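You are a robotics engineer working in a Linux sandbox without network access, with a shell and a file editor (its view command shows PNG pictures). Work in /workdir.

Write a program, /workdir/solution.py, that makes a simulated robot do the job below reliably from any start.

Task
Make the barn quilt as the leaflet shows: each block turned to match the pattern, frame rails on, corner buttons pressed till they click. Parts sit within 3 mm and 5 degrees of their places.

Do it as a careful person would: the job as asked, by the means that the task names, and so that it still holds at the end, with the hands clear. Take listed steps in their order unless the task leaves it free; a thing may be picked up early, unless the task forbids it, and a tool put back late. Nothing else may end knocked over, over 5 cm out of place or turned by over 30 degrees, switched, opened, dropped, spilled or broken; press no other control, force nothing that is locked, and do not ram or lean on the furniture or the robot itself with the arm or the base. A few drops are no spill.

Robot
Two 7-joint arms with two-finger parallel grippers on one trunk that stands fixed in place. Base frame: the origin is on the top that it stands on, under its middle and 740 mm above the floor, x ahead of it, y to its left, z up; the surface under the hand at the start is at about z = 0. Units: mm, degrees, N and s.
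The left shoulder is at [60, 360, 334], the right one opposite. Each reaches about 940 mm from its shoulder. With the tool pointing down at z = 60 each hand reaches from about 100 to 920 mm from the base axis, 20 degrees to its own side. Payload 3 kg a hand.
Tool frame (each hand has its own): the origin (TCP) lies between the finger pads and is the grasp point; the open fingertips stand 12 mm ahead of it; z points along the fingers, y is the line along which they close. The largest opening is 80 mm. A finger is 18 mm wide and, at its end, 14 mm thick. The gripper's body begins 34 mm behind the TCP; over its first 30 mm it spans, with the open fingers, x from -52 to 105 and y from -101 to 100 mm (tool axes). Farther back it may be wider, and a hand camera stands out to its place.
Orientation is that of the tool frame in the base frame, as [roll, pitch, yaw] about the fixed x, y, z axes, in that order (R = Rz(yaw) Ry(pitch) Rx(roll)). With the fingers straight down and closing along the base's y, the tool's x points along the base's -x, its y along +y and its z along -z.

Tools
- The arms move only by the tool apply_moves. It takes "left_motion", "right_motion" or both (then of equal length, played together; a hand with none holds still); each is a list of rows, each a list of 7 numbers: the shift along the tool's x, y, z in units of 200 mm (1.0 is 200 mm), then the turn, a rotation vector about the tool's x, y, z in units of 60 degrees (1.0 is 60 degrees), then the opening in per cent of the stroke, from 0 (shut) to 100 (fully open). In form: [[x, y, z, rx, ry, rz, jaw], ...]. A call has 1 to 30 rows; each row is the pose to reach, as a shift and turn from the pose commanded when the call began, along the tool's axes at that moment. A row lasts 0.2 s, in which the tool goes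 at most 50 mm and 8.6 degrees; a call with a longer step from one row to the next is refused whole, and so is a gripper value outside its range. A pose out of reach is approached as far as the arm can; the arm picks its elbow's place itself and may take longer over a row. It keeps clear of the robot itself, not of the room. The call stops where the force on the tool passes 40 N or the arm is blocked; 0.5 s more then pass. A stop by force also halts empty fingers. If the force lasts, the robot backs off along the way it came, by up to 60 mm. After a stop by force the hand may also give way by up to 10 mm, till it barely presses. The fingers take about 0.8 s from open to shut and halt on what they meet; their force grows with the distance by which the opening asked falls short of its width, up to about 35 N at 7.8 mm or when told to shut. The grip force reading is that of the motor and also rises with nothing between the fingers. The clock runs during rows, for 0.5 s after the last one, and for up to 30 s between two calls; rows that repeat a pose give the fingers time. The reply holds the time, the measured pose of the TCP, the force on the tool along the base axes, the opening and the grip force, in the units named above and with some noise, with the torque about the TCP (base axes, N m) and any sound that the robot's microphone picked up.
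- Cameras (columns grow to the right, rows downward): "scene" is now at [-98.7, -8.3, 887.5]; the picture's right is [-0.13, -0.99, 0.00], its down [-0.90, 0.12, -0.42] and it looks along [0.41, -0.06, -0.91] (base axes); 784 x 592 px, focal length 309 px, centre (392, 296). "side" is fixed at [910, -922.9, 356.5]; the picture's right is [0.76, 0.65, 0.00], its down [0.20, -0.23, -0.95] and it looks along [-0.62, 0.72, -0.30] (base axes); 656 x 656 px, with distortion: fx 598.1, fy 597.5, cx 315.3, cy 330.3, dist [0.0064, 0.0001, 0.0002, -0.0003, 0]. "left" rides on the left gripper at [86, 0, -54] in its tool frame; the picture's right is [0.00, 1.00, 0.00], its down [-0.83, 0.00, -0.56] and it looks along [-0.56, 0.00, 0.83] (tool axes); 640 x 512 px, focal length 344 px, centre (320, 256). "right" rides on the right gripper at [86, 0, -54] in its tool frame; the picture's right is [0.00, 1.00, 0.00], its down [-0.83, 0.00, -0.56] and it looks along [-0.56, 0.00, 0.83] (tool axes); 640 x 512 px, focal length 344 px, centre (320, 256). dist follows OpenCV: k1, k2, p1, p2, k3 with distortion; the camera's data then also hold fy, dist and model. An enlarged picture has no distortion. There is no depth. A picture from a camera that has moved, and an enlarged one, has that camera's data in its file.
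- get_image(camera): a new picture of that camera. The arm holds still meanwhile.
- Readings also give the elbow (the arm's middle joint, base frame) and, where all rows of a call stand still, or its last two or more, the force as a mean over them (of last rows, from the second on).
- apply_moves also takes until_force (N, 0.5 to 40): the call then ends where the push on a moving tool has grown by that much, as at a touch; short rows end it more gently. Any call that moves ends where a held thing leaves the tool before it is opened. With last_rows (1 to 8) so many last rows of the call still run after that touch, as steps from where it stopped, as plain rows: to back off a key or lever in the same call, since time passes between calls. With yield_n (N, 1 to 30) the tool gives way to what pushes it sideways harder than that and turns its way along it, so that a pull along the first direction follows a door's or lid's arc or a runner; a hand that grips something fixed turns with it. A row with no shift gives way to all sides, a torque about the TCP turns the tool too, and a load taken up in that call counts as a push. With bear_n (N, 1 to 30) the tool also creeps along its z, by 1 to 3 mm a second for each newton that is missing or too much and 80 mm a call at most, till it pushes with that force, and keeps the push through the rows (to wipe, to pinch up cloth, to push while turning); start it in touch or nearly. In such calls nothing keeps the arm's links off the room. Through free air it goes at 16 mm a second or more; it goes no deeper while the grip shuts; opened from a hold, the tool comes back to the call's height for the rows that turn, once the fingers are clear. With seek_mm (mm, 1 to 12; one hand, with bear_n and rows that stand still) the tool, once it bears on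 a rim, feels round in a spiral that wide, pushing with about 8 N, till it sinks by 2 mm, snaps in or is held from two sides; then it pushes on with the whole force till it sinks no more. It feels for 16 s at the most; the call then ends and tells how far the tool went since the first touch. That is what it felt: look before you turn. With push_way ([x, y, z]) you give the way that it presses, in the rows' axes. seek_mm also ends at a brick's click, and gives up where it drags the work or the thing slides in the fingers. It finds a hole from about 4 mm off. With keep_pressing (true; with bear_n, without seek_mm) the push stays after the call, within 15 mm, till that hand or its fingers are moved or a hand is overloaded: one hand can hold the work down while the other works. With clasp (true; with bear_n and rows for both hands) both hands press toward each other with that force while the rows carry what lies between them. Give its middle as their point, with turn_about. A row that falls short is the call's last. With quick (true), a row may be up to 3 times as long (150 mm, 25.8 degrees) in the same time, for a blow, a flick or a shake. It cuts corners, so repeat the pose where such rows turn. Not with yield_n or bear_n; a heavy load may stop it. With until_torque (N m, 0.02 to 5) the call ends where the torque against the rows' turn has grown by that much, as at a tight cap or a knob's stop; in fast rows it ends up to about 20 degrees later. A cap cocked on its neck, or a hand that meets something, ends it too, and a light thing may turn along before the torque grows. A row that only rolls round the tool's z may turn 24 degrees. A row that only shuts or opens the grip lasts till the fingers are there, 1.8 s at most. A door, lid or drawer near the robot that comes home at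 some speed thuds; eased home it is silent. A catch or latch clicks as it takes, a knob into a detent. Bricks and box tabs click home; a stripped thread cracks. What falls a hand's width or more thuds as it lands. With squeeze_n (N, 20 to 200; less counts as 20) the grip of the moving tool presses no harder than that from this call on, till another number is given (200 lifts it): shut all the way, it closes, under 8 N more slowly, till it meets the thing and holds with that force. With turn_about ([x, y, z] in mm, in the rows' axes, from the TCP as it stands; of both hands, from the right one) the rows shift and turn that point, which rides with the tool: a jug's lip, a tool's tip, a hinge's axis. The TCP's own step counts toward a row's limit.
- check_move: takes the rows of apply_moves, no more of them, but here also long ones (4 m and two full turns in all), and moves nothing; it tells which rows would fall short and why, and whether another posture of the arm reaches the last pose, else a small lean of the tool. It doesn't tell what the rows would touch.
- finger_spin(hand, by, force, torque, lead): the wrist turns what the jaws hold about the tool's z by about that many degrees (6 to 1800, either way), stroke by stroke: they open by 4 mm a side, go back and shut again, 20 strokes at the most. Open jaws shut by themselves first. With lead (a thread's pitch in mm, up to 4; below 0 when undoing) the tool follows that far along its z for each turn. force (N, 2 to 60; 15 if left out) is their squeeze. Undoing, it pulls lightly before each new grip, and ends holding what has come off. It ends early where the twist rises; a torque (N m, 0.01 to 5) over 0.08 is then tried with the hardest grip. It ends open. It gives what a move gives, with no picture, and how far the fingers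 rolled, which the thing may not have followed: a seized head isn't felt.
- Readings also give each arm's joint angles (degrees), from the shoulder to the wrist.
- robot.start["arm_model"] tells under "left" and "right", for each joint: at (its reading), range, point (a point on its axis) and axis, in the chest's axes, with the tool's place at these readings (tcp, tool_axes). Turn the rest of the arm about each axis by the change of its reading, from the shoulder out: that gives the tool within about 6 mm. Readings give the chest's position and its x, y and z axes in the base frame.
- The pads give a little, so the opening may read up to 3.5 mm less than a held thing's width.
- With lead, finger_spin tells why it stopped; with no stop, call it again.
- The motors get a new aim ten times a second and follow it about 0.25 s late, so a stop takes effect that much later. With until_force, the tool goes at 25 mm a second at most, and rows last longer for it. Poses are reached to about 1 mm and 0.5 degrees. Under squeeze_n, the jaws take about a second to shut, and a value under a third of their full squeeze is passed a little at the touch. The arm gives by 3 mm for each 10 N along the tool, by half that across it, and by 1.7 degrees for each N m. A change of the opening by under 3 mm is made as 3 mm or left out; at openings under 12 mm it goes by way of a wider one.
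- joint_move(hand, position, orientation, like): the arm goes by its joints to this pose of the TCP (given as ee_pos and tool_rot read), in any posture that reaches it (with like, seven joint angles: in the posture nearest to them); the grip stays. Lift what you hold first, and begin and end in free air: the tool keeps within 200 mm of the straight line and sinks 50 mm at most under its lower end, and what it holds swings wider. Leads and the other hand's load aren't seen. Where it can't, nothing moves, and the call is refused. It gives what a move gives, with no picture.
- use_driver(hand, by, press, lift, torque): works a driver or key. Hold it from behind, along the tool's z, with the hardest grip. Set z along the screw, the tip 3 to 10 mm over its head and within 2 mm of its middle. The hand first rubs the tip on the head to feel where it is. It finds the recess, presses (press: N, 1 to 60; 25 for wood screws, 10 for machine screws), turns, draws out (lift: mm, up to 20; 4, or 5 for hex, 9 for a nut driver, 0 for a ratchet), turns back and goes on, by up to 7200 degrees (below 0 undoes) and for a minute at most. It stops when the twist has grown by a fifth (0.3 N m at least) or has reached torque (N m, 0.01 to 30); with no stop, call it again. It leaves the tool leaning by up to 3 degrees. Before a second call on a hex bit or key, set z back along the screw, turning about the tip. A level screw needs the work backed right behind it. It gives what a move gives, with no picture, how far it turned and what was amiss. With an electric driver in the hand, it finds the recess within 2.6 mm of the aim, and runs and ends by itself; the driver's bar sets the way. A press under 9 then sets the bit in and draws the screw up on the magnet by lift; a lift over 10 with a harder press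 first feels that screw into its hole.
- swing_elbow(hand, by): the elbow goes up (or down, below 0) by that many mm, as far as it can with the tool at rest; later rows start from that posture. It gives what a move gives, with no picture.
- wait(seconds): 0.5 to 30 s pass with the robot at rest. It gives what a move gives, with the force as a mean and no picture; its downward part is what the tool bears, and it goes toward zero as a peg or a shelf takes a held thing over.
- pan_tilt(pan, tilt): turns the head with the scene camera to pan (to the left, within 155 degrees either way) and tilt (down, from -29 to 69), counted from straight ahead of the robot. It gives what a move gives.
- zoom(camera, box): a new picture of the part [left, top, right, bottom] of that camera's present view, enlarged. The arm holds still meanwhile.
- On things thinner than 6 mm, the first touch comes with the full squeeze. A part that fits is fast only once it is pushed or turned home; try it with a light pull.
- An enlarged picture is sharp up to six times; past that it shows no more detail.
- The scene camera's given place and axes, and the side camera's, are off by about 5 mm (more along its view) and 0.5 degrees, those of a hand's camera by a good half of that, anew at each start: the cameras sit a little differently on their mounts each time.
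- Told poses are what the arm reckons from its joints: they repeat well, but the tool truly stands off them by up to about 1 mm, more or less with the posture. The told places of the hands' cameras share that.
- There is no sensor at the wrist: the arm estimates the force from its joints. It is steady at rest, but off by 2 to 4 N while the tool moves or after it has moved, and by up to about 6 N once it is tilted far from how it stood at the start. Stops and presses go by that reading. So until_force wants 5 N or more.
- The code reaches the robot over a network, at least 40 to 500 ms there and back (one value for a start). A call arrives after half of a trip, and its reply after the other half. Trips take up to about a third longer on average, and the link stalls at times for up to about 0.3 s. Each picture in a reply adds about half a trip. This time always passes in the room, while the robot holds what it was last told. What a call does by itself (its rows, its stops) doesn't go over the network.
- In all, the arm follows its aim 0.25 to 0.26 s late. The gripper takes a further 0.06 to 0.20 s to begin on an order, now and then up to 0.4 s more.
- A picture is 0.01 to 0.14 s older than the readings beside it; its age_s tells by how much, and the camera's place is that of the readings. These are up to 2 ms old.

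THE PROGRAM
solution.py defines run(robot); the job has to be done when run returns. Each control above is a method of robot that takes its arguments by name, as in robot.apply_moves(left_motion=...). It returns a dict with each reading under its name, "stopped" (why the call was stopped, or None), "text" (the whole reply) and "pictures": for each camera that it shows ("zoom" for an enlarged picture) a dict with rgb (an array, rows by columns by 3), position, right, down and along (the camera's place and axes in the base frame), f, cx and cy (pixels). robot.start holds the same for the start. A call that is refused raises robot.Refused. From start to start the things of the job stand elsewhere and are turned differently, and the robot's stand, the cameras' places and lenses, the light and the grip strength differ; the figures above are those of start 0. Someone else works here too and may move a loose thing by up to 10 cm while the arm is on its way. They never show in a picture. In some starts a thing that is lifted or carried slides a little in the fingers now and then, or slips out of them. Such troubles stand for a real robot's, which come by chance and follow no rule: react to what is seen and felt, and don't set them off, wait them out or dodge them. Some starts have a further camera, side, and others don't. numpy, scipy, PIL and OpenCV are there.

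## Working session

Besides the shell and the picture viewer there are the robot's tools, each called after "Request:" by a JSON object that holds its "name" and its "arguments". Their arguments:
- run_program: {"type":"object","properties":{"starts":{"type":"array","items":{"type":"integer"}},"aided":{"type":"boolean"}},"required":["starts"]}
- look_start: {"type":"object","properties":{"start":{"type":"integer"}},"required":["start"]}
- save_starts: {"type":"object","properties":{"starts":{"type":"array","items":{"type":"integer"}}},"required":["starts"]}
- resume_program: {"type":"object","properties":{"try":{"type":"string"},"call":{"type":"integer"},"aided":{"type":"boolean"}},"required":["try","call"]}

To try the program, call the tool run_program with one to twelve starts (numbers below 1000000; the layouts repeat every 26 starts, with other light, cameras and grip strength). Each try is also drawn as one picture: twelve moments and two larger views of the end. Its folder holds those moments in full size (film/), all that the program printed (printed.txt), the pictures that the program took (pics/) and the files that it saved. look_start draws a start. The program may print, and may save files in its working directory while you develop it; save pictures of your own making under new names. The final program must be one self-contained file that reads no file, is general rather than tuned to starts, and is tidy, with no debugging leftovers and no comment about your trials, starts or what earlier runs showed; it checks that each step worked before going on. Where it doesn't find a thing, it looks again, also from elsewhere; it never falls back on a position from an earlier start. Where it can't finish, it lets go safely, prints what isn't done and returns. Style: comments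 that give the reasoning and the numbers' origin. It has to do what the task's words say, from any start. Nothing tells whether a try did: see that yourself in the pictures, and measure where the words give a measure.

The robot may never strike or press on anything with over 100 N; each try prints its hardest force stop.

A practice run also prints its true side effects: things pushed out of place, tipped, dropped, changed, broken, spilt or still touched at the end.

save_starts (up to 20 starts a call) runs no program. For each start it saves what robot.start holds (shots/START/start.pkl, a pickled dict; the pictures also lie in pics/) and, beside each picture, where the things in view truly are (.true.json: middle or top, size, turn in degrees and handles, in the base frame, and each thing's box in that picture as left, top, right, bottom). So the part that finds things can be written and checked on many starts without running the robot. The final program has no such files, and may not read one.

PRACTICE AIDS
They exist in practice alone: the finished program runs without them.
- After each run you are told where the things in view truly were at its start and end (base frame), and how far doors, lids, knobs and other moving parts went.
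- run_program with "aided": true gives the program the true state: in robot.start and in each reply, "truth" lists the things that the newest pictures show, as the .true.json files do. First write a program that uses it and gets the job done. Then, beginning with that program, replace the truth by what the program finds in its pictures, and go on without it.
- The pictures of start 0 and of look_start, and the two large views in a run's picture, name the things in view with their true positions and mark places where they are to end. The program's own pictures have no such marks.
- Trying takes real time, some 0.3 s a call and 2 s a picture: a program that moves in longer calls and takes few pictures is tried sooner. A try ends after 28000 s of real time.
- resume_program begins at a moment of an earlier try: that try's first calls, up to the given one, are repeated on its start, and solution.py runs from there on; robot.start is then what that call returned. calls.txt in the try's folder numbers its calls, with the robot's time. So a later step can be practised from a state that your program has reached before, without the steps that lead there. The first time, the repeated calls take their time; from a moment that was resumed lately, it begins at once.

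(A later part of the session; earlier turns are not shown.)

View /workdir/runs/026_start131/film.png

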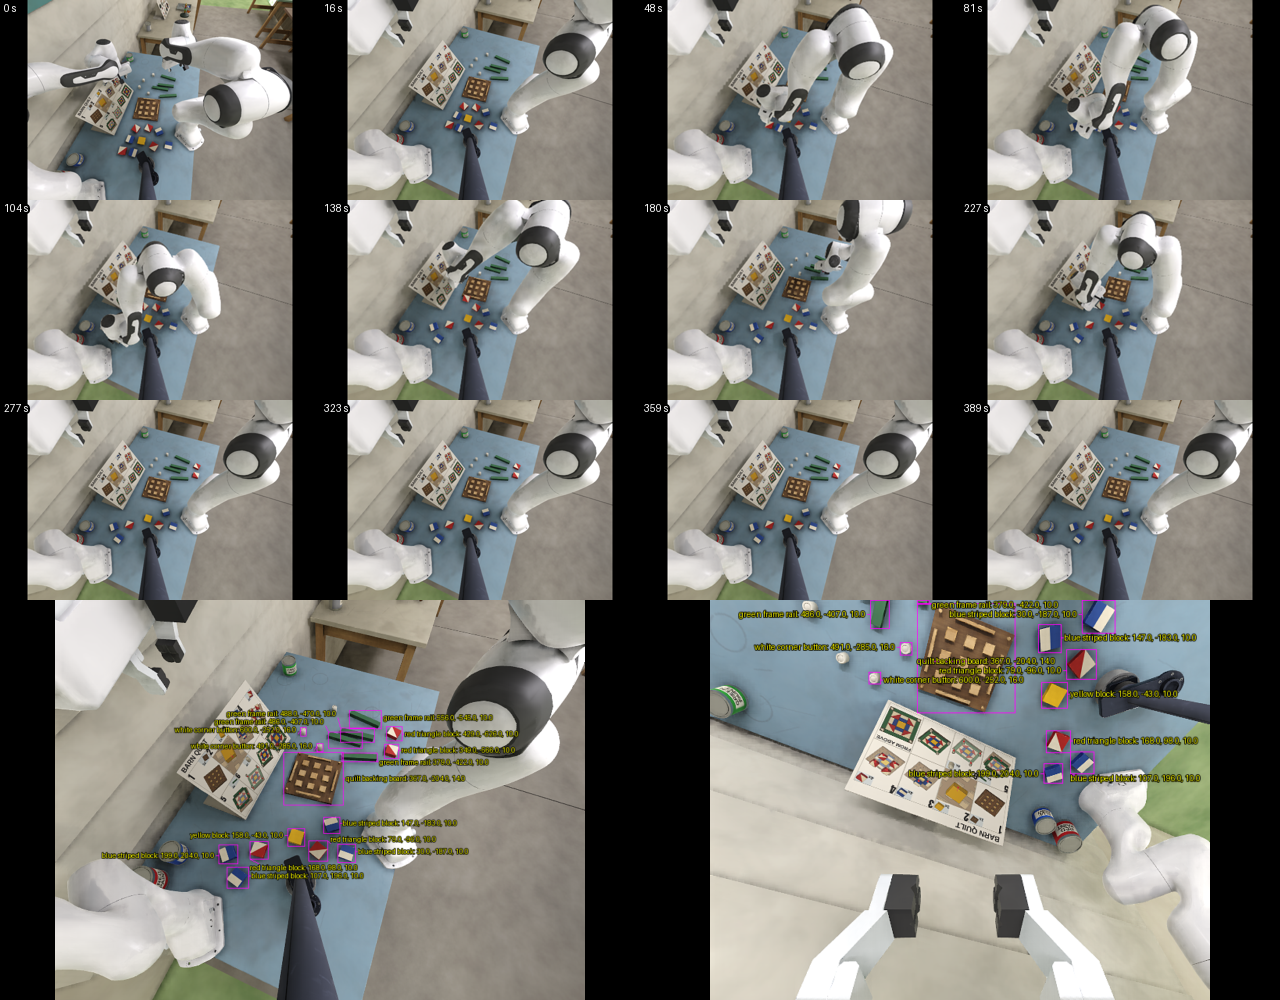

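```bash
cd /workdir; wc -l src/*.py; cat src/f_plan.py
```

```text
   128 src/a_base.py
   206 src/b_kit.py
   153 src/c_arm.py
   436 src/d_vision.py
   140 src/e_room.py
   428 src/f_plan.py
   145 src/g_rig.py
   167 src/h_map.py
   680 src/i_job.py
  2483 total


# ------------------------------------------------------------------------------------ motion

HOVER = 30.0          # this far above a grasp the fingertips clear even an upright button
FREE_AIR = 55.0       # moves by the joints keep the whole hand above this height
MOVING, WRIST = BALL_LINK >= 2, BALL_LINK >= 6
SHOULDER, LIMB = (BALL_LINK >= 1) & (BALL_LINK <= 3), (BALL_LINK >= 3) & (BALL_LINK <= 7)
ROOT, FOREARM = BALL_LINK <= 2, (BALL_LINK == 5) & (BALL_CENTRE[:, 2] > -120)
BASE_CENTRES = np.vstack([BALL_CENTRE[BALL_LINK == 0] + [*at, 0] for at in SHOULDERS.values()])
BASE_RADII = np.tile(BALL_RADIUS[BALL_LINK == 0], 2)
# The robot keeps a hand's body 12 mm off the bases, but lets its camera 14 mm nearer than the ball.
KEPT_OFF = (BALL_RADIUS - 14 * (np.arange(len(BALL_RADIUS)) == CAMERA_BALL))[WRIST]
AJAR = 30.0           # the opening of an empty hand on its way
EMPTY_HAND = hand_points(AJAR)
EMPTY_FINGERS = np.r_[lattice((-12, 12), (-32, -11, 11, 32), (FINGERTIP + 4, -8)), lattice((-12, 12), (-45, 45), [-30])]      # ajar or shut
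JOINT_EFFORT = np.array([1, 1, 1, 1, 0.6, 0.6, 0.3])


def effort(q, other):
    """How far apart postures are, in degrees; the joints of the wrist move less of the arm."""
    return np.linalg.norm((q - other) * JOINT_EFFORT, axis=-1)


class Ground:
    """The heights of what lies on the table, on a 1 mm grid; each thing is grown by 2 mm."""
    CORNER, SIZE = np.array([-800, -1200]), np.array([2100, 2400])

    def __init__(self, solids):
        self.heights, self.top = np.zeros(self.SIZE, np.uint8), 0
        for points in sorted(solids, key=lambda points: points[:, 2].max()):
            self.top = int(round(points[:, 2].max()))
            self.draw(points, self.top)

    def draw(self, points, height):
        hull = cv2.convexHull(self.cells(points)[:, ::-1].copy())
        cv2.fillConvexPoly(self.heights, hull, height)
        cv2.polylines(self.heights, [hull], True, height, 3)

    def without(self, points):
        ground = copy.deepcopy(self)
        ground.draw(points, 0)
        return ground

    def cells(self, points):
        return np.clip(np.rint(points[..., :2] - self.CORNER), 0, self.SIZE - 1).astype(np.int32)

    def over(self, points):
        i, j = np.moveaxis(self.cells(points), -1, 0)
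        return points[..., 2] - self.heights[i, j]

    def headroom(self, T, points):
        """How far the lowest of the points stays above the ground, at each of the poses T."""
        return self.over(apply(T, points)).min(-1)


class Motion:
    """Where one arm can go while the other stands in a given posture.  A load is a set of points
    in the tool frame: the fingers and what they hold.  Plans keep all margins; an arm that is
    under way stands a little off its plan, and is lent some of them."""

    def __init__(self, hand, room, other_posture, refused, under_way=False):
        self.hand, self.room, self.refused = hand, room, refused
        self.lent_mm, self.lent_degrees = (4.0, 2.0) if under_way else (0.0, 0.0)
        frames = link_frames(OTHER[hand], other_posture)
        self.other = np.r_[ball_centres(OTHER[hand], frames), [frames[8, :3, 3]]], np.r_[BALL_RADIUS, 50]

    def load_gaps(self, tool, load):
        points = apply(tool, load)
        return np.min([self.room.clearance(points), ball_gaps(points, BASE_CENTRES, BASE_RADII) - 3, off_bases(points, 5)], 0)

    def gaps(self, q, load):
        """What is left of each margin in postures q; the margins cover the model's errors."""
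        frames = link_frames(self.hand, q)
        balls, tool = ball_centres(self.hand, frames), frames[..., 8, :, :]
        moving, wrist = balls[..., MOVING, :], balls[..., WRIST, :]
        gaps = [np.minimum(self.room.clearance(moving), ball_gaps(moving, *self.other) - 18) - BALL_RADIUS[MOVING],
                ball_gaps(wrist, balls[..., SHOULDER, :], BALL_RADIUS[SHOULDER]) - BALL_RADIUS[WRIST] - 12,
                # The robot won't fold its forearm to within about 22 mm of the shoulder.
                ball_gaps(balls[..., FOREARM, :], balls[..., ROOT, :], BALL_RADIUS[ROOT]) - BALL_RADIUS[FOREARM] - 28,
                balls[..., LIMB, 2] - BALL_RADIUS[LIMB] - 45,
                off_bases(wrist, 12) - KEPT_OFF,
                self.load_gaps(tool, load)]
        gaps += [pose_distance(tool, T)[..., None] - 20 for T in self.refused]
        return np.concatenate(gaps, -1)

    def awkwardness(self, q, load):
        """Grows to 3 at a margin or a joint's stop, and with a twisted forearm: there the robot's
        control parts from this model.  It is infinite past a margin."""
        clearance, slack = self.gaps(q, load).min(-1), np.minimum(q - LOWEST, HIGHEST - q).min(-1)
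        cost = np.maximum(15 - clearance, 0) / 5 + np.maximum(6 - slack, 0) / 2 + np.maximum(np.abs(q[..., 4]) - 75, 0) / 15
        return np.where(clearance > 0, cost, np.inf)

    def settle(self, guesses, goals, load):
        """The postures that guesses lead to at goal poses, and their awkwardness."""
        q, arrived = reach(self.hand, guesses, goals, 25)
        return q, np.where(arrived, self.awkwardness(q, load), np.inf)

    def solve(self, goals, load):
        """The same without guesses; the elbow is swung aside only where that helps much."""
        postures, costs = np.zeros((len(goals), 7)), np.full(len(goals), np.inf)
        for swing in (0, 45, -45):
            todo = np.flatnonzero(costs > 3)
            if len(todo):
                q, cost = self.settle(first_guess(self.hand, goals[todo], swing), goals[todo], load)
                better = cost + abs(swing) / 30 < costs[todo]
                postures[todo[better]], costs[todo[better]] = q[better], cost[better] + abs(swing) / 30
        return postures, costs

    def descend(self, guesses, ends, load):
        """Settle at the height of a carry over each end pose, then down at it."""
        above, high_cost = self.settle(guesses, shift(z=30) @ ends, load)
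        q, cost = self.settle(above, ends, load)
        return q, np.maximum(cost, high_cost)

    def follow(self, q, paths, load):
        """The first of these paths of poses that the arm can follow from posture q, and its
        posture at the end; or None.  Where it starts inside a margin, it may go no deeper."""
        least = np.minimum(self.gaps(q, load) - 2, -self.lent_mm)
        lowest, highest = np.minimum(LOWEST - self.lent_degrees, q), np.maximum(HIGHEST + self.lent_degrees, q)
        length = max(map(len, paths))
        poses = np.array([path + path[-1:] * (length - len(path)) for path in paths])
        alive, postures = np.arange(len(paths)), np.tile(q, (len(paths), 1))
        for k in range(length):
            moved, arrived = reach(self.hand, postures, poses[alive, k], 6, lowest, highest)
            good = arrived & (np.abs(moved - postures).max(1) < 25) & (self.gaps(moved, load) > least).all(1)
            alive, postures = alive[good], moved[good]
            if not len(alive):
                return None
        return paths[alive[0]], postures[0]

    def polar(self, T):
        x, y = np.moveaxis(T[..., :2, 3] - SHOULDERS[self.hand], -1, 0)
        return np.hypot(x, y), np.degrees(np.arctan2(y, x))

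    def way_out(self, q, T, load, ground, lift=HOVER):
        """From a pose near the table straight up by lift, then into free air; gives what follow
        gives.  Where the way up is barred, it slants off.  Close to the shoulder, where the elbow
        can't fold any further, it first goes aside on the level."""
        outward, hover = turn(2, self.polar(T)[1])[:3, :3], shift(z=lift) @ T
        slanting = [[end] for end in ((0, 0, 70), (50, 0, 50), (100, 0, 35), (-70, 0, 35), (0, 70, 35), (0, -70, 35))]
        level = [[side, side + [0, 0, 35]] for radius in (110, 200) for side in circle(radius, 0, sides=12)]
        for options in (slanting, level):
            ways = [[shift(*outward @ offset) @ hover for offset in offsets] for offsets in options]
            ways = [way for way in ways if ground.headroom(np.array(along(hover, way, 15)), np.r_[load, HAND_UNDERSIDE]).min() > 3]
            found = ways and self.follow(q, [along(T, [hover] + way) for way in ways], load)
            if found:
                return found
        return None

    def swung(self, q, A, B):
        """Postures q at poses A, turned by the first and last joints to face poses B.  The last
        joint's range is under a full turn, which decides the way round."""
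        q, sweep = q.copy(), self.polar(B)[1] - self.polar(A)[1]
        q[..., 0] += sweep
        q[..., 6] = wrap(q[..., 6] + sweep - heading(B) + heading(A))
        return q

    def arc(self, A, toward, spin):
        """From pose A round the arm's axis to above another pose; the wrist turns by spin."""
        (r0, a0), (r1, a1) = self.polar(A), self.polar(toward)
        count = int(max(np.hypot(r1 - r0, np.radians(a1 - a0) * max(r0, r1)) / 38, abs(a1 - a0 + spin) / 7.5)) + 1
        share = np.arange(1, count + 1) / count
        poses = turn(2, share * (a1 - a0 + spin)) @ pose((0, 0, A[2, 3]), A[:3, :3])
        azimuth = turn(2, a0 + share * (a1 - a0))
        poses[:, :2, 3] = SHOULDERS[self.hand] + (r0 + share * (r1 - r0))[:, None] * azimuth[:, :2, 0]
        return list(poses)

    def carry(self, q, A, B, end, load):
        """From A on the level to B and down to end.  If the direct arc is barred, the wrist
        is turned at some point in the open, or the arm sweeps round at another radius with the
        wrist turned before or after.  Gives what follow gives."""
        spin = q[6] - self.swung(q, A, B)[6]
        middle = (A[:3, 3] + B[:3, 3]) / 2
        vias = [shift(*middle + offset) for offset in lattice(*[(0, 130, -130, 260, -260)] * 2, [0])]
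        vias = sorted((V for V in vias if 260 < self.polar(V)[0] < 680), key=lambda V: gap(A, V) + gap(V, B))
        detours = [[(via, 0), (via, spin), (B, 0)] for via in vias[:10]]
        for radius, first in itertools.product((430, 360, 300, 250), (0, spin)):
            out, back = (flat(*SHOULDERS[self.hand], self.polar(T)[1]) @ shift(radius) for T in (A, B))
            detours.append([(out, first), (back, 0), (B, spin - first)])
        for routes in ([[(B, spin)]], detours):
            ways = [[A] for _ in routes]
            for way, legs in zip(ways, routes):
                for toward, leg_spin in legs:
                    way += self.arc(way[-1], toward, leg_spin)
                way += along(way[-1], [B, end])
            found = self.follow(q, ways, load)
            if found:
                return found
        return None

    def in_free_air(self, q):
        """The gaps of postures for a move by the joints with an empty hand.  With the wrist near
        or behind the first axis, the robot may choose another posture than the one asked for."""
        frames = link_frames(self.hand, q)
        lowest = apply(frames[..., 8, :, :], EMPTY_HAND)[..., 2].min(-1)
        more = [lowest - FREE_AIR, self.polar(frames[..., 5, :, :])[0] - 150, 5 * (q[..., 1] + 50)]
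        return np.concatenate([self.gaps(q, EMPTY_FINGERS), np.stack(more, -1)], -1)

    def passable(self, A, B, least):
        """Which of the straight moves of the joints from postures A to B keep the least gaps.
        A posture's gaps take about 70 kB to work out, so the moves are tried in batches."""
        clear = np.ones(len(A), bool)
        for stride in (20, 3):      # degrees; the coarse pass sorts out most at little cost
            todo = np.flatnonzero(clear)
            for batch in (todo[first:first + 2 * stride] for first in range(0, len(todo), 2 * stride)):
                start, step = A[batch, None], (B - A)[batch, None]
                shares = np.linspace(0, 1, 3 + int((np.abs(step) * JOINT_EFFORT).max() / stride))
                clear[batch] = (self.in_free_air(start + shares[:, None] * step) > least).all((1, 2))
        return clear

    def stops_between(self, start, goal):
        """Free postures that mix the joints of two others; most have the arm pulled in or up."""
        stops = start + RANDOM.uniform(-0.1, 1.1, (600, 7)) * (goal - start)
        stops[:, :2] += RANDOM.normal((0, -10), (25, 12), (600, 2))
        stops[150:, [1, 3]] = RANDOM.uniform((-45, -165), (25, -45), (450, 2))
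        stops[150:, [2, 4]] *= RANDOM.uniform(0, 1, (450, 1))
        stops[150:, 5] = np.maximum(stops[150:, 1] - stops[150:, 3], 50)
        stops = np.clip(stops, LOWEST, HIGHEST)
        return RANDOM.permutation(stops[self.in_free_air(stops).min(1) > 12])[:200]

    def route(self, start, goal):
        """Postures that lead from start to goal by straight moves of the joints, or None.
        Trees of such moves grow from both ends over a set of stops until they share one."""
        least = np.minimum(self.in_free_air(np.array([start, goal])).min(0) - 2, 0)
        if self.passable(start[None], goal[None], least)[0]:
            return [goal]
        nodes = np.r_[[start, goal], self.stops_between(start, goal)]
        untried = [effort(nodes[:, None], nodes) for _ in range(2)]
        trees = [{0: [0]}, {1: [1]}]      # each stop of a tree with the way to it
        for _ in range(8):
            for tree, efforts in zip(trees, untried):
                inner, outer = np.array(list(tree)), np.setdiff1d(range(len(nodes)), list(tree))
                nearest = inner[efforts[np.ix_(outer, inner)].argmin(1)]
                efforts[outer, nearest] = np.inf
                clear = self.passable(nodes[nearest], nodes[outer], least)
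                tree.update({k: tree[j] + [k] for j, k in zip(nearest[clear], outer[clear])})
            ways = [nodes[trees[0][k] + trees[1][k][-2::-1]] for k in trees[0].keys() & trees[1].keys()]
            if ways:
                return list(min(ways, key=lambda way: (effort(way[:-1], way[1:]) + 40).sum())[1:])
        return None

    def viewpoints(self, target, distance, tilts=(10, 30)):
        """Postures that show a point a little above the middle of the picture, where the fingers
        don't cover it, with the yaw and cost of each; the least awkward and the first tilt come first."""
        poses = np.array([tool_pose((0, 0, 0), yaw, tilt) for tilt in tilts for yaw in range(0, 360, 20)])
        poses[:, :3, 3] = target - apply(poses @ CAMERA, distance * np.array([[0, -0.1, 1]]))[:, 0]
        postures, costs = self.solve(poses, EMPTY_FINGERS)
        costs += np.arange(len(poses)) // 18 / 2
        costs[apply(poses, EMPTY_HAND)[..., 2].min(1) < FREE_AIR + 15] = np.inf
        return [(postures[k], heading(poses[k]), costs[k]) for k in np.argsort(costs, kind="stable") if costs[k] < np.inf]


# ------------------------------------------------------------------------------------ grasps

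def grasp_pose(x, y, tip_height, yaw, tilt):
    """The tool over a point with the lowest corner of its fingers at a given height."""
    drop = FINGERTIP * np.cos(np.radians(tilt)) + FINGER_HALF * abs(np.sin(np.radians(tilt)))
    return tool_pose((x, y, tip_height + drop), yaw, tilt)


def part_grasps(part, aside):
    """Tool poses in a part's frame, each with a cost that grows with its oddness.

    On the board a finger ends up over a neighbour, so the depth of the grip is how far the part
    must drop when let go.  With 11.5 mm it is already between its neighbours, and it can still
    slide some way in the fingers.  A lying button is gripped below its widest line.
    To set a part aside, odder grasps will do."""
    frame, half = part.stance()
    square = abs(half[0] - half[1]) < 1
    disc = square and part.kind.round
    depth = 19.0 if part.toppled() else 14.0 if disc else 11.5
    offsets = [0] if disc else [0, 0.43, -0.43] + [0.22, -0.22] * (part.kind is RAIL) + [0.72, -0.72] * aside
    tilts = {0: 0, 15: 1, -12: 2, 30: 3, **({42: 5, 52: 7, 58: 9, -26: 7} if aside else {})}
    for yaw, offset, tilt, shallow in itertools.product(range(0, 360, 30 if disc else 90 if square else 180), offsets, tilts, (0, 4.5)):
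        x, y, _ = turn(2, yaw)[:3, 0] * offset * half[0]
        grasp = grasp_pose(x, y, 2 * half[2] - depth + shallow, yaw, tilt)
        if not (np.abs(apply(grasp, HAND_UNDERSIDE) - [0, 0, half[2]]) < half + 4).all(1).any():
            yield frame @ grasp, tilts[tilt] + np.hypot(x, y) / 6 + 1.2 * shallow


def grips(part, aside):
    """The widths by which to grip a part, each with its grasps.  A block whose faces the fingers
    can't get at is set aside by two opposite corners."""
    half, grasps = part.stance()[1], list(part_grasps(part, aside))
    yield 2 * half[1], grasps
    if aside and part.kind in (CENTRE, STRIPED, TRIANGLE) and not part.toppled():
        yield 2 * np.hypot(*half[:2]) - 1, [(turn(2, 45) @ grasp, cost) for grasp, cost in grasps if gap(grasp, shift()) < 1]


def stud_grasps():
    """The board is slid by a stud, best by the middle one; the fingertips stay 2 mm above it."""
    for x, y, yaw, tilt in itertools.product(*[(0, PITCH, -PITCH)] * 2, range(0, 360, 90), (0, 15, 30)):
        yield grasp_pose(x, y, BOARD_TOP + 2, yaw, tilt), tilt / 15 + np.hypot(x, y) / 20


def release_lift(ground, tools, width):
    """How far above these poses the hand must stop so that it can open 2 mm above the ground."""
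    return np.maximum(2 - np.minimum(*(ground.headroom(tools, hand_points(width + k)) for k in (0, 10))), 0)


class Plan:
    """How one hand takes a thing of some width and where it brings it.  grasp is the tool in the
    thing's frame.  The hand comes down from the posture entry by its way out in reverse, and way
    holds the poses with the thing."""

    def __init__(self, hand, thing, width, grasp, opening, way_out, way, goal, place=None):
        self.hand, self.thing, self.width, self.grasp, self.opening = hand, thing, width, grasp, opening
        self.approach, self.entry = way_out[0][-2::-1], way_out[1]
        self.way, self.goal, self.place = way, goal, place
        self.abandoned = False      # once set, one try has been made to bring the thing elsewhere


def finger_room(motion, ground, tools, opening):
    """What the open hand has to spare at each of these poses."""
    return np.minimum(ground.headroom(tools, hand_points(opening)) - 0.5, motion.load_gaps(tools, finger_points(opening)).min(-1))


def picks(motion, ground, T, width, grasps, plays=(20, 12, 7)):
    """Those grasps of a thing at T that have room and reach: (cost, grasp, opening, posture).
    The fingers are opened by the widest play that fits, and need room all the way as they close."""
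    poses, costs = (np.array(column) for column in zip(*grasps))
    openings = np.minimum(width + np.array(plays), STROKE)
    fits = np.logical_and.accumulate([finger_room(motion, ground, T @ poses, opening) > 0 for opening in openings[::-1]])[::-1]
    keep, narrow = np.flatnonzero(fits.any(0)), fits.argmax(0)
    postures, awkward = motion.solve(T @ poses[keep], finger_points(openings[-1])[::2])
    return [(costs[k] + extra + 2 * narrow[k], poses[k], openings[narrow[k]], q)
            for k, q, extra in zip(keep, postures, awkward) if extra < np.inf]


def drawing_out(motion, ground, q, part, width, grasp):
    """A part that lies under the brim of a base would catch on it when lifted, so it is first
    drawn out on the level.  Gives what follow gives; the path is empty if there is no need."""
    start, skin = part.T @ grasp, apply(part.T, part.kind.skin)
    if off_bases(skin, 4).min() > 0:
        return [], q
    sides = [side for radius in (15, 25, 35, 50) for side in circle(radius, 1.5, sides=12) if off_bases(skin + side, 8).min() > 0]
    ground, moved = ground.without(part.corners()), np.r_[hand_points(width), apply(inverse(start), skin)]
    ways = [between(start, shift(*side) @ start, 10) for side in sides]
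    ways = [way for way in ways if ground.headroom(np.array(way), moved).min() > -3]
    return motion.follow(q, ways, finger_points(width)[::2]) if ways else None


def carry_way(motion, ground, q, part, width, grasp, goal):
    """The way of a part to its release over goal, and the last posture; or None.  It is carried
    just above the tallest thing on the table, so that a slip is a short fall; held off its middle,
    it may droop and is carried higher."""
    out = drawing_out(motion, ground, q, part, width, grasp)
    if out is None:
        return None
    start, end, corners = ([part.T @ grasp] + out[0])[-1], goal @ grasp, apply(inverse(grasp), part.kind.corners)
    height = max(ground.top, QUILT_TOP) + 18 + gap(part.T @ grasp, part.T @ shift(z=part.kind.height / 2)) / 2
    A, B = (shift(z=height - apply(T, corners)[:, 2].min()) @ T for T in (start, end))
    lift = shift(z=release_lift(ground, end, width))
    load = np.r_[finger_points(width + 10)[::2], apply(inverse(grasp), part.kind.foot)]
    up = motion.follow(out[1], [between(start, A)], load) or motion.way_out(out[1], start, load, ground)
    onward = up and motion.carry(up[1], up[0][-1], lift @ B if part.toppled() else B, lift @ end, load)
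    return onward and (out[0] + up[0] + onward[0][1:], onward[1])


def plan_transfer(motion, ground, parts, grip, goals, aside, posture, worst):
    """The simplest way to bring one of these like parts to one of the goals, which are
    (pose, cost, place), for an arm that now stands in a given posture; or None.  At the goal
    the arm's awkwardness may not pass worst."""
    width, grasps = grip
    fingers, tool, takes = finger_points(width + 10)[::2], tool_at(motion.hand, posture), []
    for part in parts:
        for cost, grasp, opening, q in picks(motion, ground, part.T, width, grasps):
            there = gap(part.T @ grasp, tool) < 110 and angle_between(part.T @ grasp, tool) < 6      # no reason to leave
            takes.append((cost + effort(q, posture) / 100 - 1.5 * there, grasp, q, part, opening))
    if not takes:
        return None
    take_costs, take_grasps, take_postures = (np.array(column) for column in list(zip(*takes))[:3])
    goal_poses, goal_costs = (np.array(column) for column in list(zip(*goals))[:2])
    ends = goal_poses[None] @ take_grasps[:, None]
    lifts = np.array([release_lift(ground, row, width) for row in ends])
    ends[..., 2, 3] += lifts
    costs = take_costs[:, None] + goal_costs + lifts / (1.5 if aside else 6)
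    costs[lifts > (60 if parts[0].toppled() else 0.5 if aside else 14.5)] = np.inf

    @functools.cache
    def way_out(take):
        _, grasp, q, part, opening = takes[take]
        return motion.way_out(q, part.T @ grasp, finger_points(opening)[::2], ground)

    order, tries = np.argsort(costs, axis=None)[:min(6000, np.isfinite(costs).sum())], 0
    for first in range(0, len(order), 400):
        i, j = np.unravel_index(order[first:first + 400], costs.shape)
        guesses = motion.swung(take_postures[i], tool_at(motion.hand, take_postures[i]), ends[i, j])
        postures, awkward = motion.descend(np.clip(guesses, LOWEST, HIGHEST), ends[i, j], fingers)
        total = np.where(awkward <= worst, costs[i, j] + awkward + effort(postures, take_postures[i]) / 100, np.inf)
        for k in itertools.islice((k for k in np.argsort(total) if total[k] < np.inf and way_out(i[k])), 12):
            (_, grasp, q, part, opening), (goal, _, place) = takes[i[k]], goals[j[k]]
            way = carry_way(motion, ground, q, part, width, grasp, goal)
            if way and motion.awkwardness(way[1], fingers) <= worst and motion.way_out(way[1], way[0][-1], fingers, ground):
                return Plan(motion.hand, part, width, grasp, opening, way_out(i[k]), way[0], goal, place)
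            tries += 1
        if tries > 60:
            break
    return None


def serves(motion, T, places):
    """Whether a board at T lies free, and the arm has an easy grasp for each of these places."""
    if motion.load_gaps(T, BOARD_EDGE).min() < 0:
        return False
    for kind in reversed(STEPS):      # the outer places are the first to be out of reach
        wanted = [place.on_board for place in places if place.kind is kind]
        easy = np.array([grasp for grasp, cost in part_grasps(Part(kind, T), False) if cost < 3.1])
        if wanted:
            ends = (shift(z=10) @ T @ np.array(wanted)[:, None] @ easy).reshape(-1, 4, 4)
            _, costs = motion.descend(first_guess(motion.hand, ends, 0), ends, finger_points(2 * kind.half[1] + 10)[::2])
            if (costs.reshape(len(wanted), -1).min(1) > 2).any():
                return False
    return True


def plan_slide(motion, ground, board, goal):
    """How to slide the bare board to a goal by one of its studs; or None.  The studs stand 24 mm
    apart, which leaves a finger 5 mm on each side."""
    takes = picks(motion, ground, board.T, 2 * STUD_HALF, stud_grasps(), plays=(10,))
    for _, grasp, opening, q in sorted(takes, key=lambda take: take[0])[:15]:
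        load = finger_points(opening)[::2]
        way_out = motion.way_out(q, board.T @ grasp, load, ground)
        way = way_out and motion.follow(q, [[T @ grasp for T in between(board.T, goal, 15, 4)]], load)
        if way and motion.way_out(way[1], way[0][-1], load, ground):
            return Plan(motion.hand, board, 2 * STUD_HALF, grasp, opening, way_out, way[0], goal)
    return None
```

```bash
cd /workdir; sed -n 1,360p src/i_job.py
```

```text
# ------------------------------------------------------------------- getting about and looking

# Postures to wait in, a raised and a low one; the first joint is chosen for the table at hand.
FOLDS = np.array([(0, -18, 0, -75, 0, 57, 0), (0, -10, 0, -125, 0, 115, 0)], float)


class Scout:
    """Moves the empty hands and keeps the map.  One arm works at a time; the other is parked."""

    def __init__(self, robot):
        self.rig, self.map = Rig(robot), None
        self.parking = {}
        self.main = None      # the hand that builds
        self.tried = []       # the grasps that were tried since a part was last placed

    def say(self, text):
        print(f"{self.rig.reading['time_s']:.0f} s: {text}")

    def motion(self, hand, under_way=False):
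        """The arm's freedom with the other one parked, or as it stands if it has no parking yet.
        A new plan doesn't use a grasp that has come to nothing twice."""
        other = self.parking.get(OTHER[hand], self.rig.posture(OTHER[hand]))
        futile = [] if under_way else [A for A, B in itertools.combinations(self.tried, 2) if pose_distance(A, B) < 10]
        return Motion(hand, self.map.room, other, self.rig.refused[hand] + self.rig.struck + futile, under_way)

    def rise(self, hand):
        """Bring a hand that is near the table up into free air."""
        rig = self.rig
        tool = rig.tool(hand)
        lowest = apply(tool, EMPTY_HAND)[:, 2].min()
        if lowest < FREE_AIR + 10:
            ground = self.map.ground()
            lift = max(ground.top + 5 - lowest, 0)
            way = self.motion(hand, True).way_out(rig.posture(hand), tool, finger_points(rig.width(hand))[::2], ground, lift)
            rig.move(hand, way[0] if way else [shift(z=lift) @ tool])
        if rig.openings[hand] > AJAR:
            rig.jaws(hand, AJAR)

    def travel(self, hand, q):
        rig = self.rig
        if apart(hand, rig.posture(hand), q) > 8:
            self.park(OTHER[hand])
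            self.rise(hand)
            route = self.motion(hand).route(rig.posture(hand), q)
            if route is None:
                rig.refused[hand].append(tool_at(hand, q))
                raise Setback(f"there is no way for the {hand} arm")
            rig.swing(hand, route)

    def park(self, hand):
        if apart(hand, self.rig.posture(hand), self.parking[hand]) > 80:
            self.rise(hand)
            route = self.motion(hand).route(self.rig.posture(hand), self.parking[hand])
            if route is None:
                raise Setback(f"there is no way for the {hand} arm")
            self.rig.swing(hand, route)

    def choose_parking(self, hand):
        """Park where the arm neither hides the table from the head camera nor stands over it."""
        rig, room = self.rig, self.map.room
        spots = apply(room.table, lattice(np.linspace(-0.7, 0.6, 12), np.linspace(-0.8, 0.8, 20), [0]) * [*room.half, 0])
        rays = room.eye + np.linspace(0.1, 1, 20)[:, None] * (spots - room.eye)[:, None]
        columns = spots[:, None] + lattice([0], [0], (300, 400, 500, 600))

        def cost(q):
            balls = ball_centres(hand, link_frames(hand, q))
            return ((ball_gaps(rays, balls, BALL_RADIUS).min(1) < 0).mean() + abs(q[0] - rig.posture(hand)[0]) / 3000
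                    + (ball_gaps(columns, balls, BALL_RADIUS).min(1) < 100).mean())

        options = np.array([fold + [azimuth, *[0] * 6] for fold in FOLDS for azimuth in range(-150, 151, 25)])
        options = options[self.motion(hand).in_free_air(options).min(1) > 25]
        for q in sorted(options, key=cost):
            route = self.motion(hand).route(rig.posture(hand), q)
            if route:
                rig.swing(hand, route)
                self.parking[hand] = q
                return
        self.parking[hand] = rig.posture(hand)

    def hand_view(self, hand):
        view = self.rig.look(hand)
        self.map.hide_fixtures(view)
        return view

    def look(self, hand):
        """Update the map from a hand camera; gives the things that it showed."""
        view = self.hand_view(hand)
        fit = self.map.track_board(view)
        return self.map.observe(view, SIGHT) + [self.map.board] * bool(fit)

    def views_round(self, hand, point, distance, tilts):
        """Views of a point from three sides, as far apart as is easy; none if it is out of reach."""
        stands = self.motion(hand).viewpoints(point, distance, tilts)[:16]
        trio = max(itertools.combinations(stands, 3), default=(), key=lambda trio: sum(
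            min(abs(wrap(a[1] - b[1])), 100) ** 0.5 - (a[2] + b[2]) / 2 for a, b in itertools.combinations(trio, 2)))
        views = []
        for q, _, _ in sorted(trio, key=lambda stand: stand[0][6]):
            self.travel(hand, q)
            views.append(self.hand_view(hand))
        return views

    def calibrate(self, hand):
        """Find a hand camera's true mount from views of the board, if the hand gets there."""
        camera, board = self.rig.cameras[hand], self.map.board
        views = [] if camera.calibrated else self.views_round(hand, board.T[:3, 3] + [0, 0, STUD_TOP], 215, (10, 30))
        if views and not calibrate(camera, views, board, self.map.area_near(board.T[:3, 3], 130)):
            self.map.stale = True
            raise Setback(f"the {hand} camera did not find the board")

    def head_views(self):
        """The whole table from the head, then six enlarged pieces of it, with the arms parked."""
        room = self.map.room
        for hand in SHOULDERS:
            self.park(hand)
        whole = self.rig.look("scene")
        middles = apply(room.table, lattice((-0.4, 0.35), (-0.57, 0, 0.57), [0]) * [*room.half, 0])
        views = [whole] + [self.rig.zoom(whole, middle, 290) for middle in middles]
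        for view in views:
            self.map.hide_fixtures(view)
        return views

    def find_room(self):
        """If the first picture doesn't show table and leaflet, raise the hands and turn the head."""
        rig = self.rig
        with contextlib.suppress(Setback):
            return Room(rig.look("scene"))
        for hand in SHOULDERS:
            rig.move(hand, [shift(z=max(LEAFLET_TOP + 200 - rig.tool(hand)[2, 3], 1)) @ rig.tool(hand)])
        for pan, tilt in lattice((0, 30, -30), (66, 50)).tolist():
            rig.call(rig.robot.pan_tilt, pan=pan, tilt=tilt)
            with contextlib.suppress(Setback):
                return Room(rig.look("scene"))
        raise Setback("table and leaflet are not to be seen")

    def prepare(self):
        """Clear the view, map the table and calibrate the cameras against the board."""
        rig = self.rig
        if self.map is None:
            self.map = Map(self.find_room())
        for hand in SHOULDERS:
            if hand not in self.parking:      # the hands may start beside the top of the leaflet
                rig.move(hand, [shift(z=max(LEAFLET_TOP + 110 - rig.tool(hand)[2, 3], 1)) @ rig.tool(hand)], opening=AJAR)
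                self.choose_parking(hand)
        room, board = self.map.room, self.map.board
        x, y = room.table[:2, 3]
        rig.call(rig.robot.pan_tilt, pan=float(np.degrees(np.arctan2(y, x + 100))), tilt=66)
        views = self.head_views()
        self.map.survey(views)
        from_head = board.T
        main = min(SHOULDERS, key=lambda hand: gap(shift(*SHOULDERS[hand]), from_head))
        self.calibrate(main)
        # The head camera's error, mostly under 15 mm, is much the same all over the table.
        from_hand = board.T
        if gap(from_hand, from_head) > 15:      # or else the board was moved meanwhile
            views = self.head_views()
            self.map.survey(views)
            from_head, board.T = board.T, from_hand
        if gap(from_hand, from_head) < 45:
            error = from_hand[:3, 3] - from_head[:3, 3]
            rig.cameras["scene"].mount[:3, 3] += error @ views[0].told[:3, :3]
            room.table, room.leaflet = shift(*error) @ room.table, shift(*error) @ room.leaflet
        self.map.survey(views)
        self.main = main

    def hands_for(self, point):
        """The hands in the order in which to send them to a point; the builder has a head start."""
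        return sorted(SHOULDERS, key=lambda hand: np.linalg.norm(point[:2] - SHOULDERS[hand]) - 200 * (hand == self.main))

    def find_near(self, kind, point):
        """Look closely for a part that is not on the map, however it lies; tells whether one is there."""
        point = np.r_[point[:2], 15]
        for hand in self.hands_for(point):
            self.calibrate(hand)
            views = self.views_round(hand, point, STRAY_SIGHT, (-8, 10, 30))      # slanting views tell heights best
            if views:
                for view in views:
                    self.map.track_board(view)
                T = self.map.seat_taken(views, kind)
                if T is None:
                    T = find_stray([self.map.news(view, kind) for view in views], kind, self.map.area_near(point, 150), self.map.ground())
                print("stray", kind.name, T is not None and (T[:3, 3], lean_of(T), yaw_of(T)))  # DEBUG
                if T is not None:
                    self.map.add_found(Part(kind, T, STRAY_SIGHT / views[0].focal))
                for view in views:
                    self.map.observe(view, SIGHT)
                return T is not None
        return False

    def search(self, kind):
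        """Look until every part of a kind is accounted for: from the head, then with a hand at
        whatever has its colours and wherever the head can't see."""
        views = self.head_views()
        self.map.survey(views)
        for spot in self.map.odd_spots(views[1:], kind)[:4]:
            if self.map.lacks(kind):
                self.find_near(kind, spot)
        for _ in range(12):
            spot = self.map.blind_spot(self.map.board.T[:3, 3])
            if spot is None or not self.map.lacks(kind):
                break
            self.map.give_up_on(spot)
            for hand in self.hands_for(spot):
                stands = [q for q, _, _ in self.motion(hand).viewpoints(spot, 260)[:8]]
                if stands:
                    self.travel(hand, min(stands, key=lambda q: effort(q, self.rig.posture(hand))))
                    self.look(hand)
                    break


# --------------------------------------------------------------------- taking and setting down

OVER_QUILT = QUILT_TOP + 3      # the last look at a held part has its underside this high


class Handler(Scout):
    """Takes things and sets them down, and checks each stage of that."""

    def __init__(self, robot):
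        super().__init__(robot)
        self.holding = None      # the plan whose thing the fingers have closed on
        self.in_doubt = None     # the part that has left the map and is not yet known to be down
        self.blocked = None      # a place that would not take its part

    def take(self, make_plan):
        """Go to the thing of a plan, measure it from near by and grip it.  make_plan gives the
        best plan for what is known at the time.  Gives the plan that was followed, or None."""
        rig, plan = self.rig, make_plan()
        if plan is None:
            return None
        hand = plan.hand
        self.calibrate(hand)
        for _ in range(3):
            self.travel(hand, plan.entry)
            self.look(hand)
            plan = make_plan()
            if plan is None:
                return None
            if apart(hand, plan.entry, rig.posture(hand)) < 25:
                break
        else:
            self.travel(hand, plan.entry)
        thing, before = plan.thing, plan.thing.T
        self.tried.append(before @ plan.grasp)
        rig.jaws(hand, plan.opening)
        rig.move(hand, plan.approach, stride=20)
        # Someone may have moved it meanwhile, so it is measured once more just before the grip.
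        there = thing in self.look(hand) or thing in self.map.parts and thing.blur < CLOSE_UP
        if not there and thing in self.map.parts:      # something is there, but it doesn't lie flat
            self.map.parts.remove(thing)
            self.in_doubt = thing
        if not there or gap(thing.T, before) > 10 or angle_between(thing.T, before) > 8:
            raise Setback("the thing is not where it was")
        grip = thing.T @ plan.grasp
        if finger_room(self.motion(hand), self.map.ground([thing]), grip, plan.opening - 3) < -1.5:
            raise Setback("there is no room for the fingers")
        if not self.can_follow(plan, [grip] + plan.way):
            rig.refused[hand].append(grip)
            raise Setback(f"the {hand} arm does not stand as planned")
        rig.confirm(hand, [grip] + plan.way)
        if gap(rig.tool(hand), grip) > 1.5:
            rig.move(hand, [shift(z=HOVER) @ grip])
        if thing in self.map.parts:
            self.map.parts.remove(thing)
            self.in_doubt = thing
        if rig.feel(hand, grip, 8, 4.0):
            rig.refused[hand].append(grip)
            raise Setback("the fingers met something on the way down")
        self.holding = plan
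        rig.jaws(hand, 0)
        self.check_grip()
        return plan

    def can_follow(self, plan, waypoints):
        path = along(self.rig.tool(plan.hand), waypoints, 20)
        return bool(self.motion(plan.hand, True).follow(self.rig.posture(plan.hand), [path], finger_points(plan.width)[::2]))

    def check_turn(self, *waypoints):
        """To make up for a part that has turned in the fingers, the hand leaves its planned way."""
        if angle_between(self.rig.tool(self.holding.hand), waypoints[-1]) > 5 and not self.can_follow(self.holding, waypoints):
            raise Setback("the part has turned too far in the fingers")

    def gripping(self):
        """The pads give, so the opening may read up to 3.5 mm under the width of what is held."""
        return -4 < self.rig.width(self.holding.hand) - self.holding.width < 2

    def check_grip(self):
        if not self.gripping():
            raise Setback("the fingers don't hold what they should")

    def held_pose(self):
        return self.rig.tool(self.holding.hand) @ inverse(self.holding.grasp)

    def measure_held(self):
        """Correct the grasp to what the hand camera shows; gives the rest of that view.  The pads
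        fix a part across them; between them it can slide and pitch."""
        plan = self.holding
        kind, view, guess = plan.thing.kind, self.rig.look(plan.hand), self.held_pose()
        self.check_grip()
        at_pads = np.eye(6)      # takes a step of the part to the step that the pads feel
        at_pads[:3, 3:] = np.cross(np.eye(3), plan.grasp[:3, 3]).T
        at_pads = np.kron(np.eye(2), turn(2, -heading(plan.grasp))[:3, :3]) @ at_pads
        fit, slid = (Fit([view], guess, kind.pieces, at_pads.T @ prior @ at_pads, spans) for prior, spans in (
            (doubt([1, 1, 0.7], [0.5, 0.3, 0.5]), (2.5, 1.5)), (doubt([4, 1, 4], [0.7, 4, 0.7]), (9, 4, 1.5))))
        print("held counts", fit.count, slid.count, fit.visible, step_of(inverse(fit.T) @ slid.T) * [1, 1, 1, 57, 57, 57])  # DEBUG
        if slid.count > 1.15 * fit.count + 2:      # stray edges must not pass for a slide
            fit = slid
        if fit.share > 0.3:      # else it has no outline against its background, and touch must tell
            plan.grasp = inverse(fit.T) @ self.rig.tool(plan.hand)
        view.hide(apply(self.held_pose(), kind.corners * [1.06, 1.06, 1]))
        self.map.hide_fixtures(view)
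        return view

    def let_go(self, height):
        """Open by 5 mm a side, which the neighbours leave room for, and go up by so much."""
        plan = self.holding
        if self.in_doubt:
            self.in_doubt.T = self.held_pose()
        self.rig.jaws(plan.hand, min(max(self.rig.width(plan.hand), plan.width - 1) + 11, STROKE))
        self.holding = None
        self.rig.move(plan.hand, [shift(z=height) @ self.rig.tool(plan.hand)])

    def way_to(self, goal):
        """A new way for the held part from where it is, or None."""
        plan, hand = self.holding, self.holding.hand
        found = carry_way(self.motion(hand, True), self.map.ground(), self.rig.posture(hand),
                          Part(plan.thing.kind, self.held_pose()), plan.width, plan.grasp, goal)
        return found and found[0]

    def carry(self, way):
        """Follow a way up to where it goes straight down."""
        last = min(k for k, T in enumerate(way) if gap(T, way[-1]) < 0.5 and angle_between(T, way[-1]) < 0.5)
        self.rig.move(self.holding.hand, way[:last + 1], stride=20)
        self.check_grip()

    def set_aside(self, goal, way):
        rig, plan = self.rig, self.holding
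        part = plan.thing
        self.carry(way)
        if not part.toppled():
            self.map.observe(self.measure_held(), SIGHT)
            if any(Part(part.kind, goal).meets(other) for other in self.map.parts):
                raise Setback("something has come to lie in the chosen spot")
        end = goal @ plan.grasp
        end = shift(z=release_lift(self.map.ground(), end, plan.width)) @ end
        self.check_turn(shift(z=OVER_QUILT) @ end, end)
        rig.move(plan.hand, [shift(z=OVER_QUILT) @ end])
        rig.feel(plan.hand, end, 8, 2.5)
        self.check_grip()
        self.let_go(HOVER)
        if not part.astray():      # else it has yet to fall onto its face, and is looked for
            self.map.add_found(Part(part.kind, part.T, np.inf))
            self.in_doubt = None
        self.say(f"the {plan.hand} hand has set a {part.kind.name} aside")

    def put_down(self):
        """Bring a part that can't go where it was meant to onto the bare table, or else lower it
        where it is."""
        rig, plan = self.rig, self.holding
```

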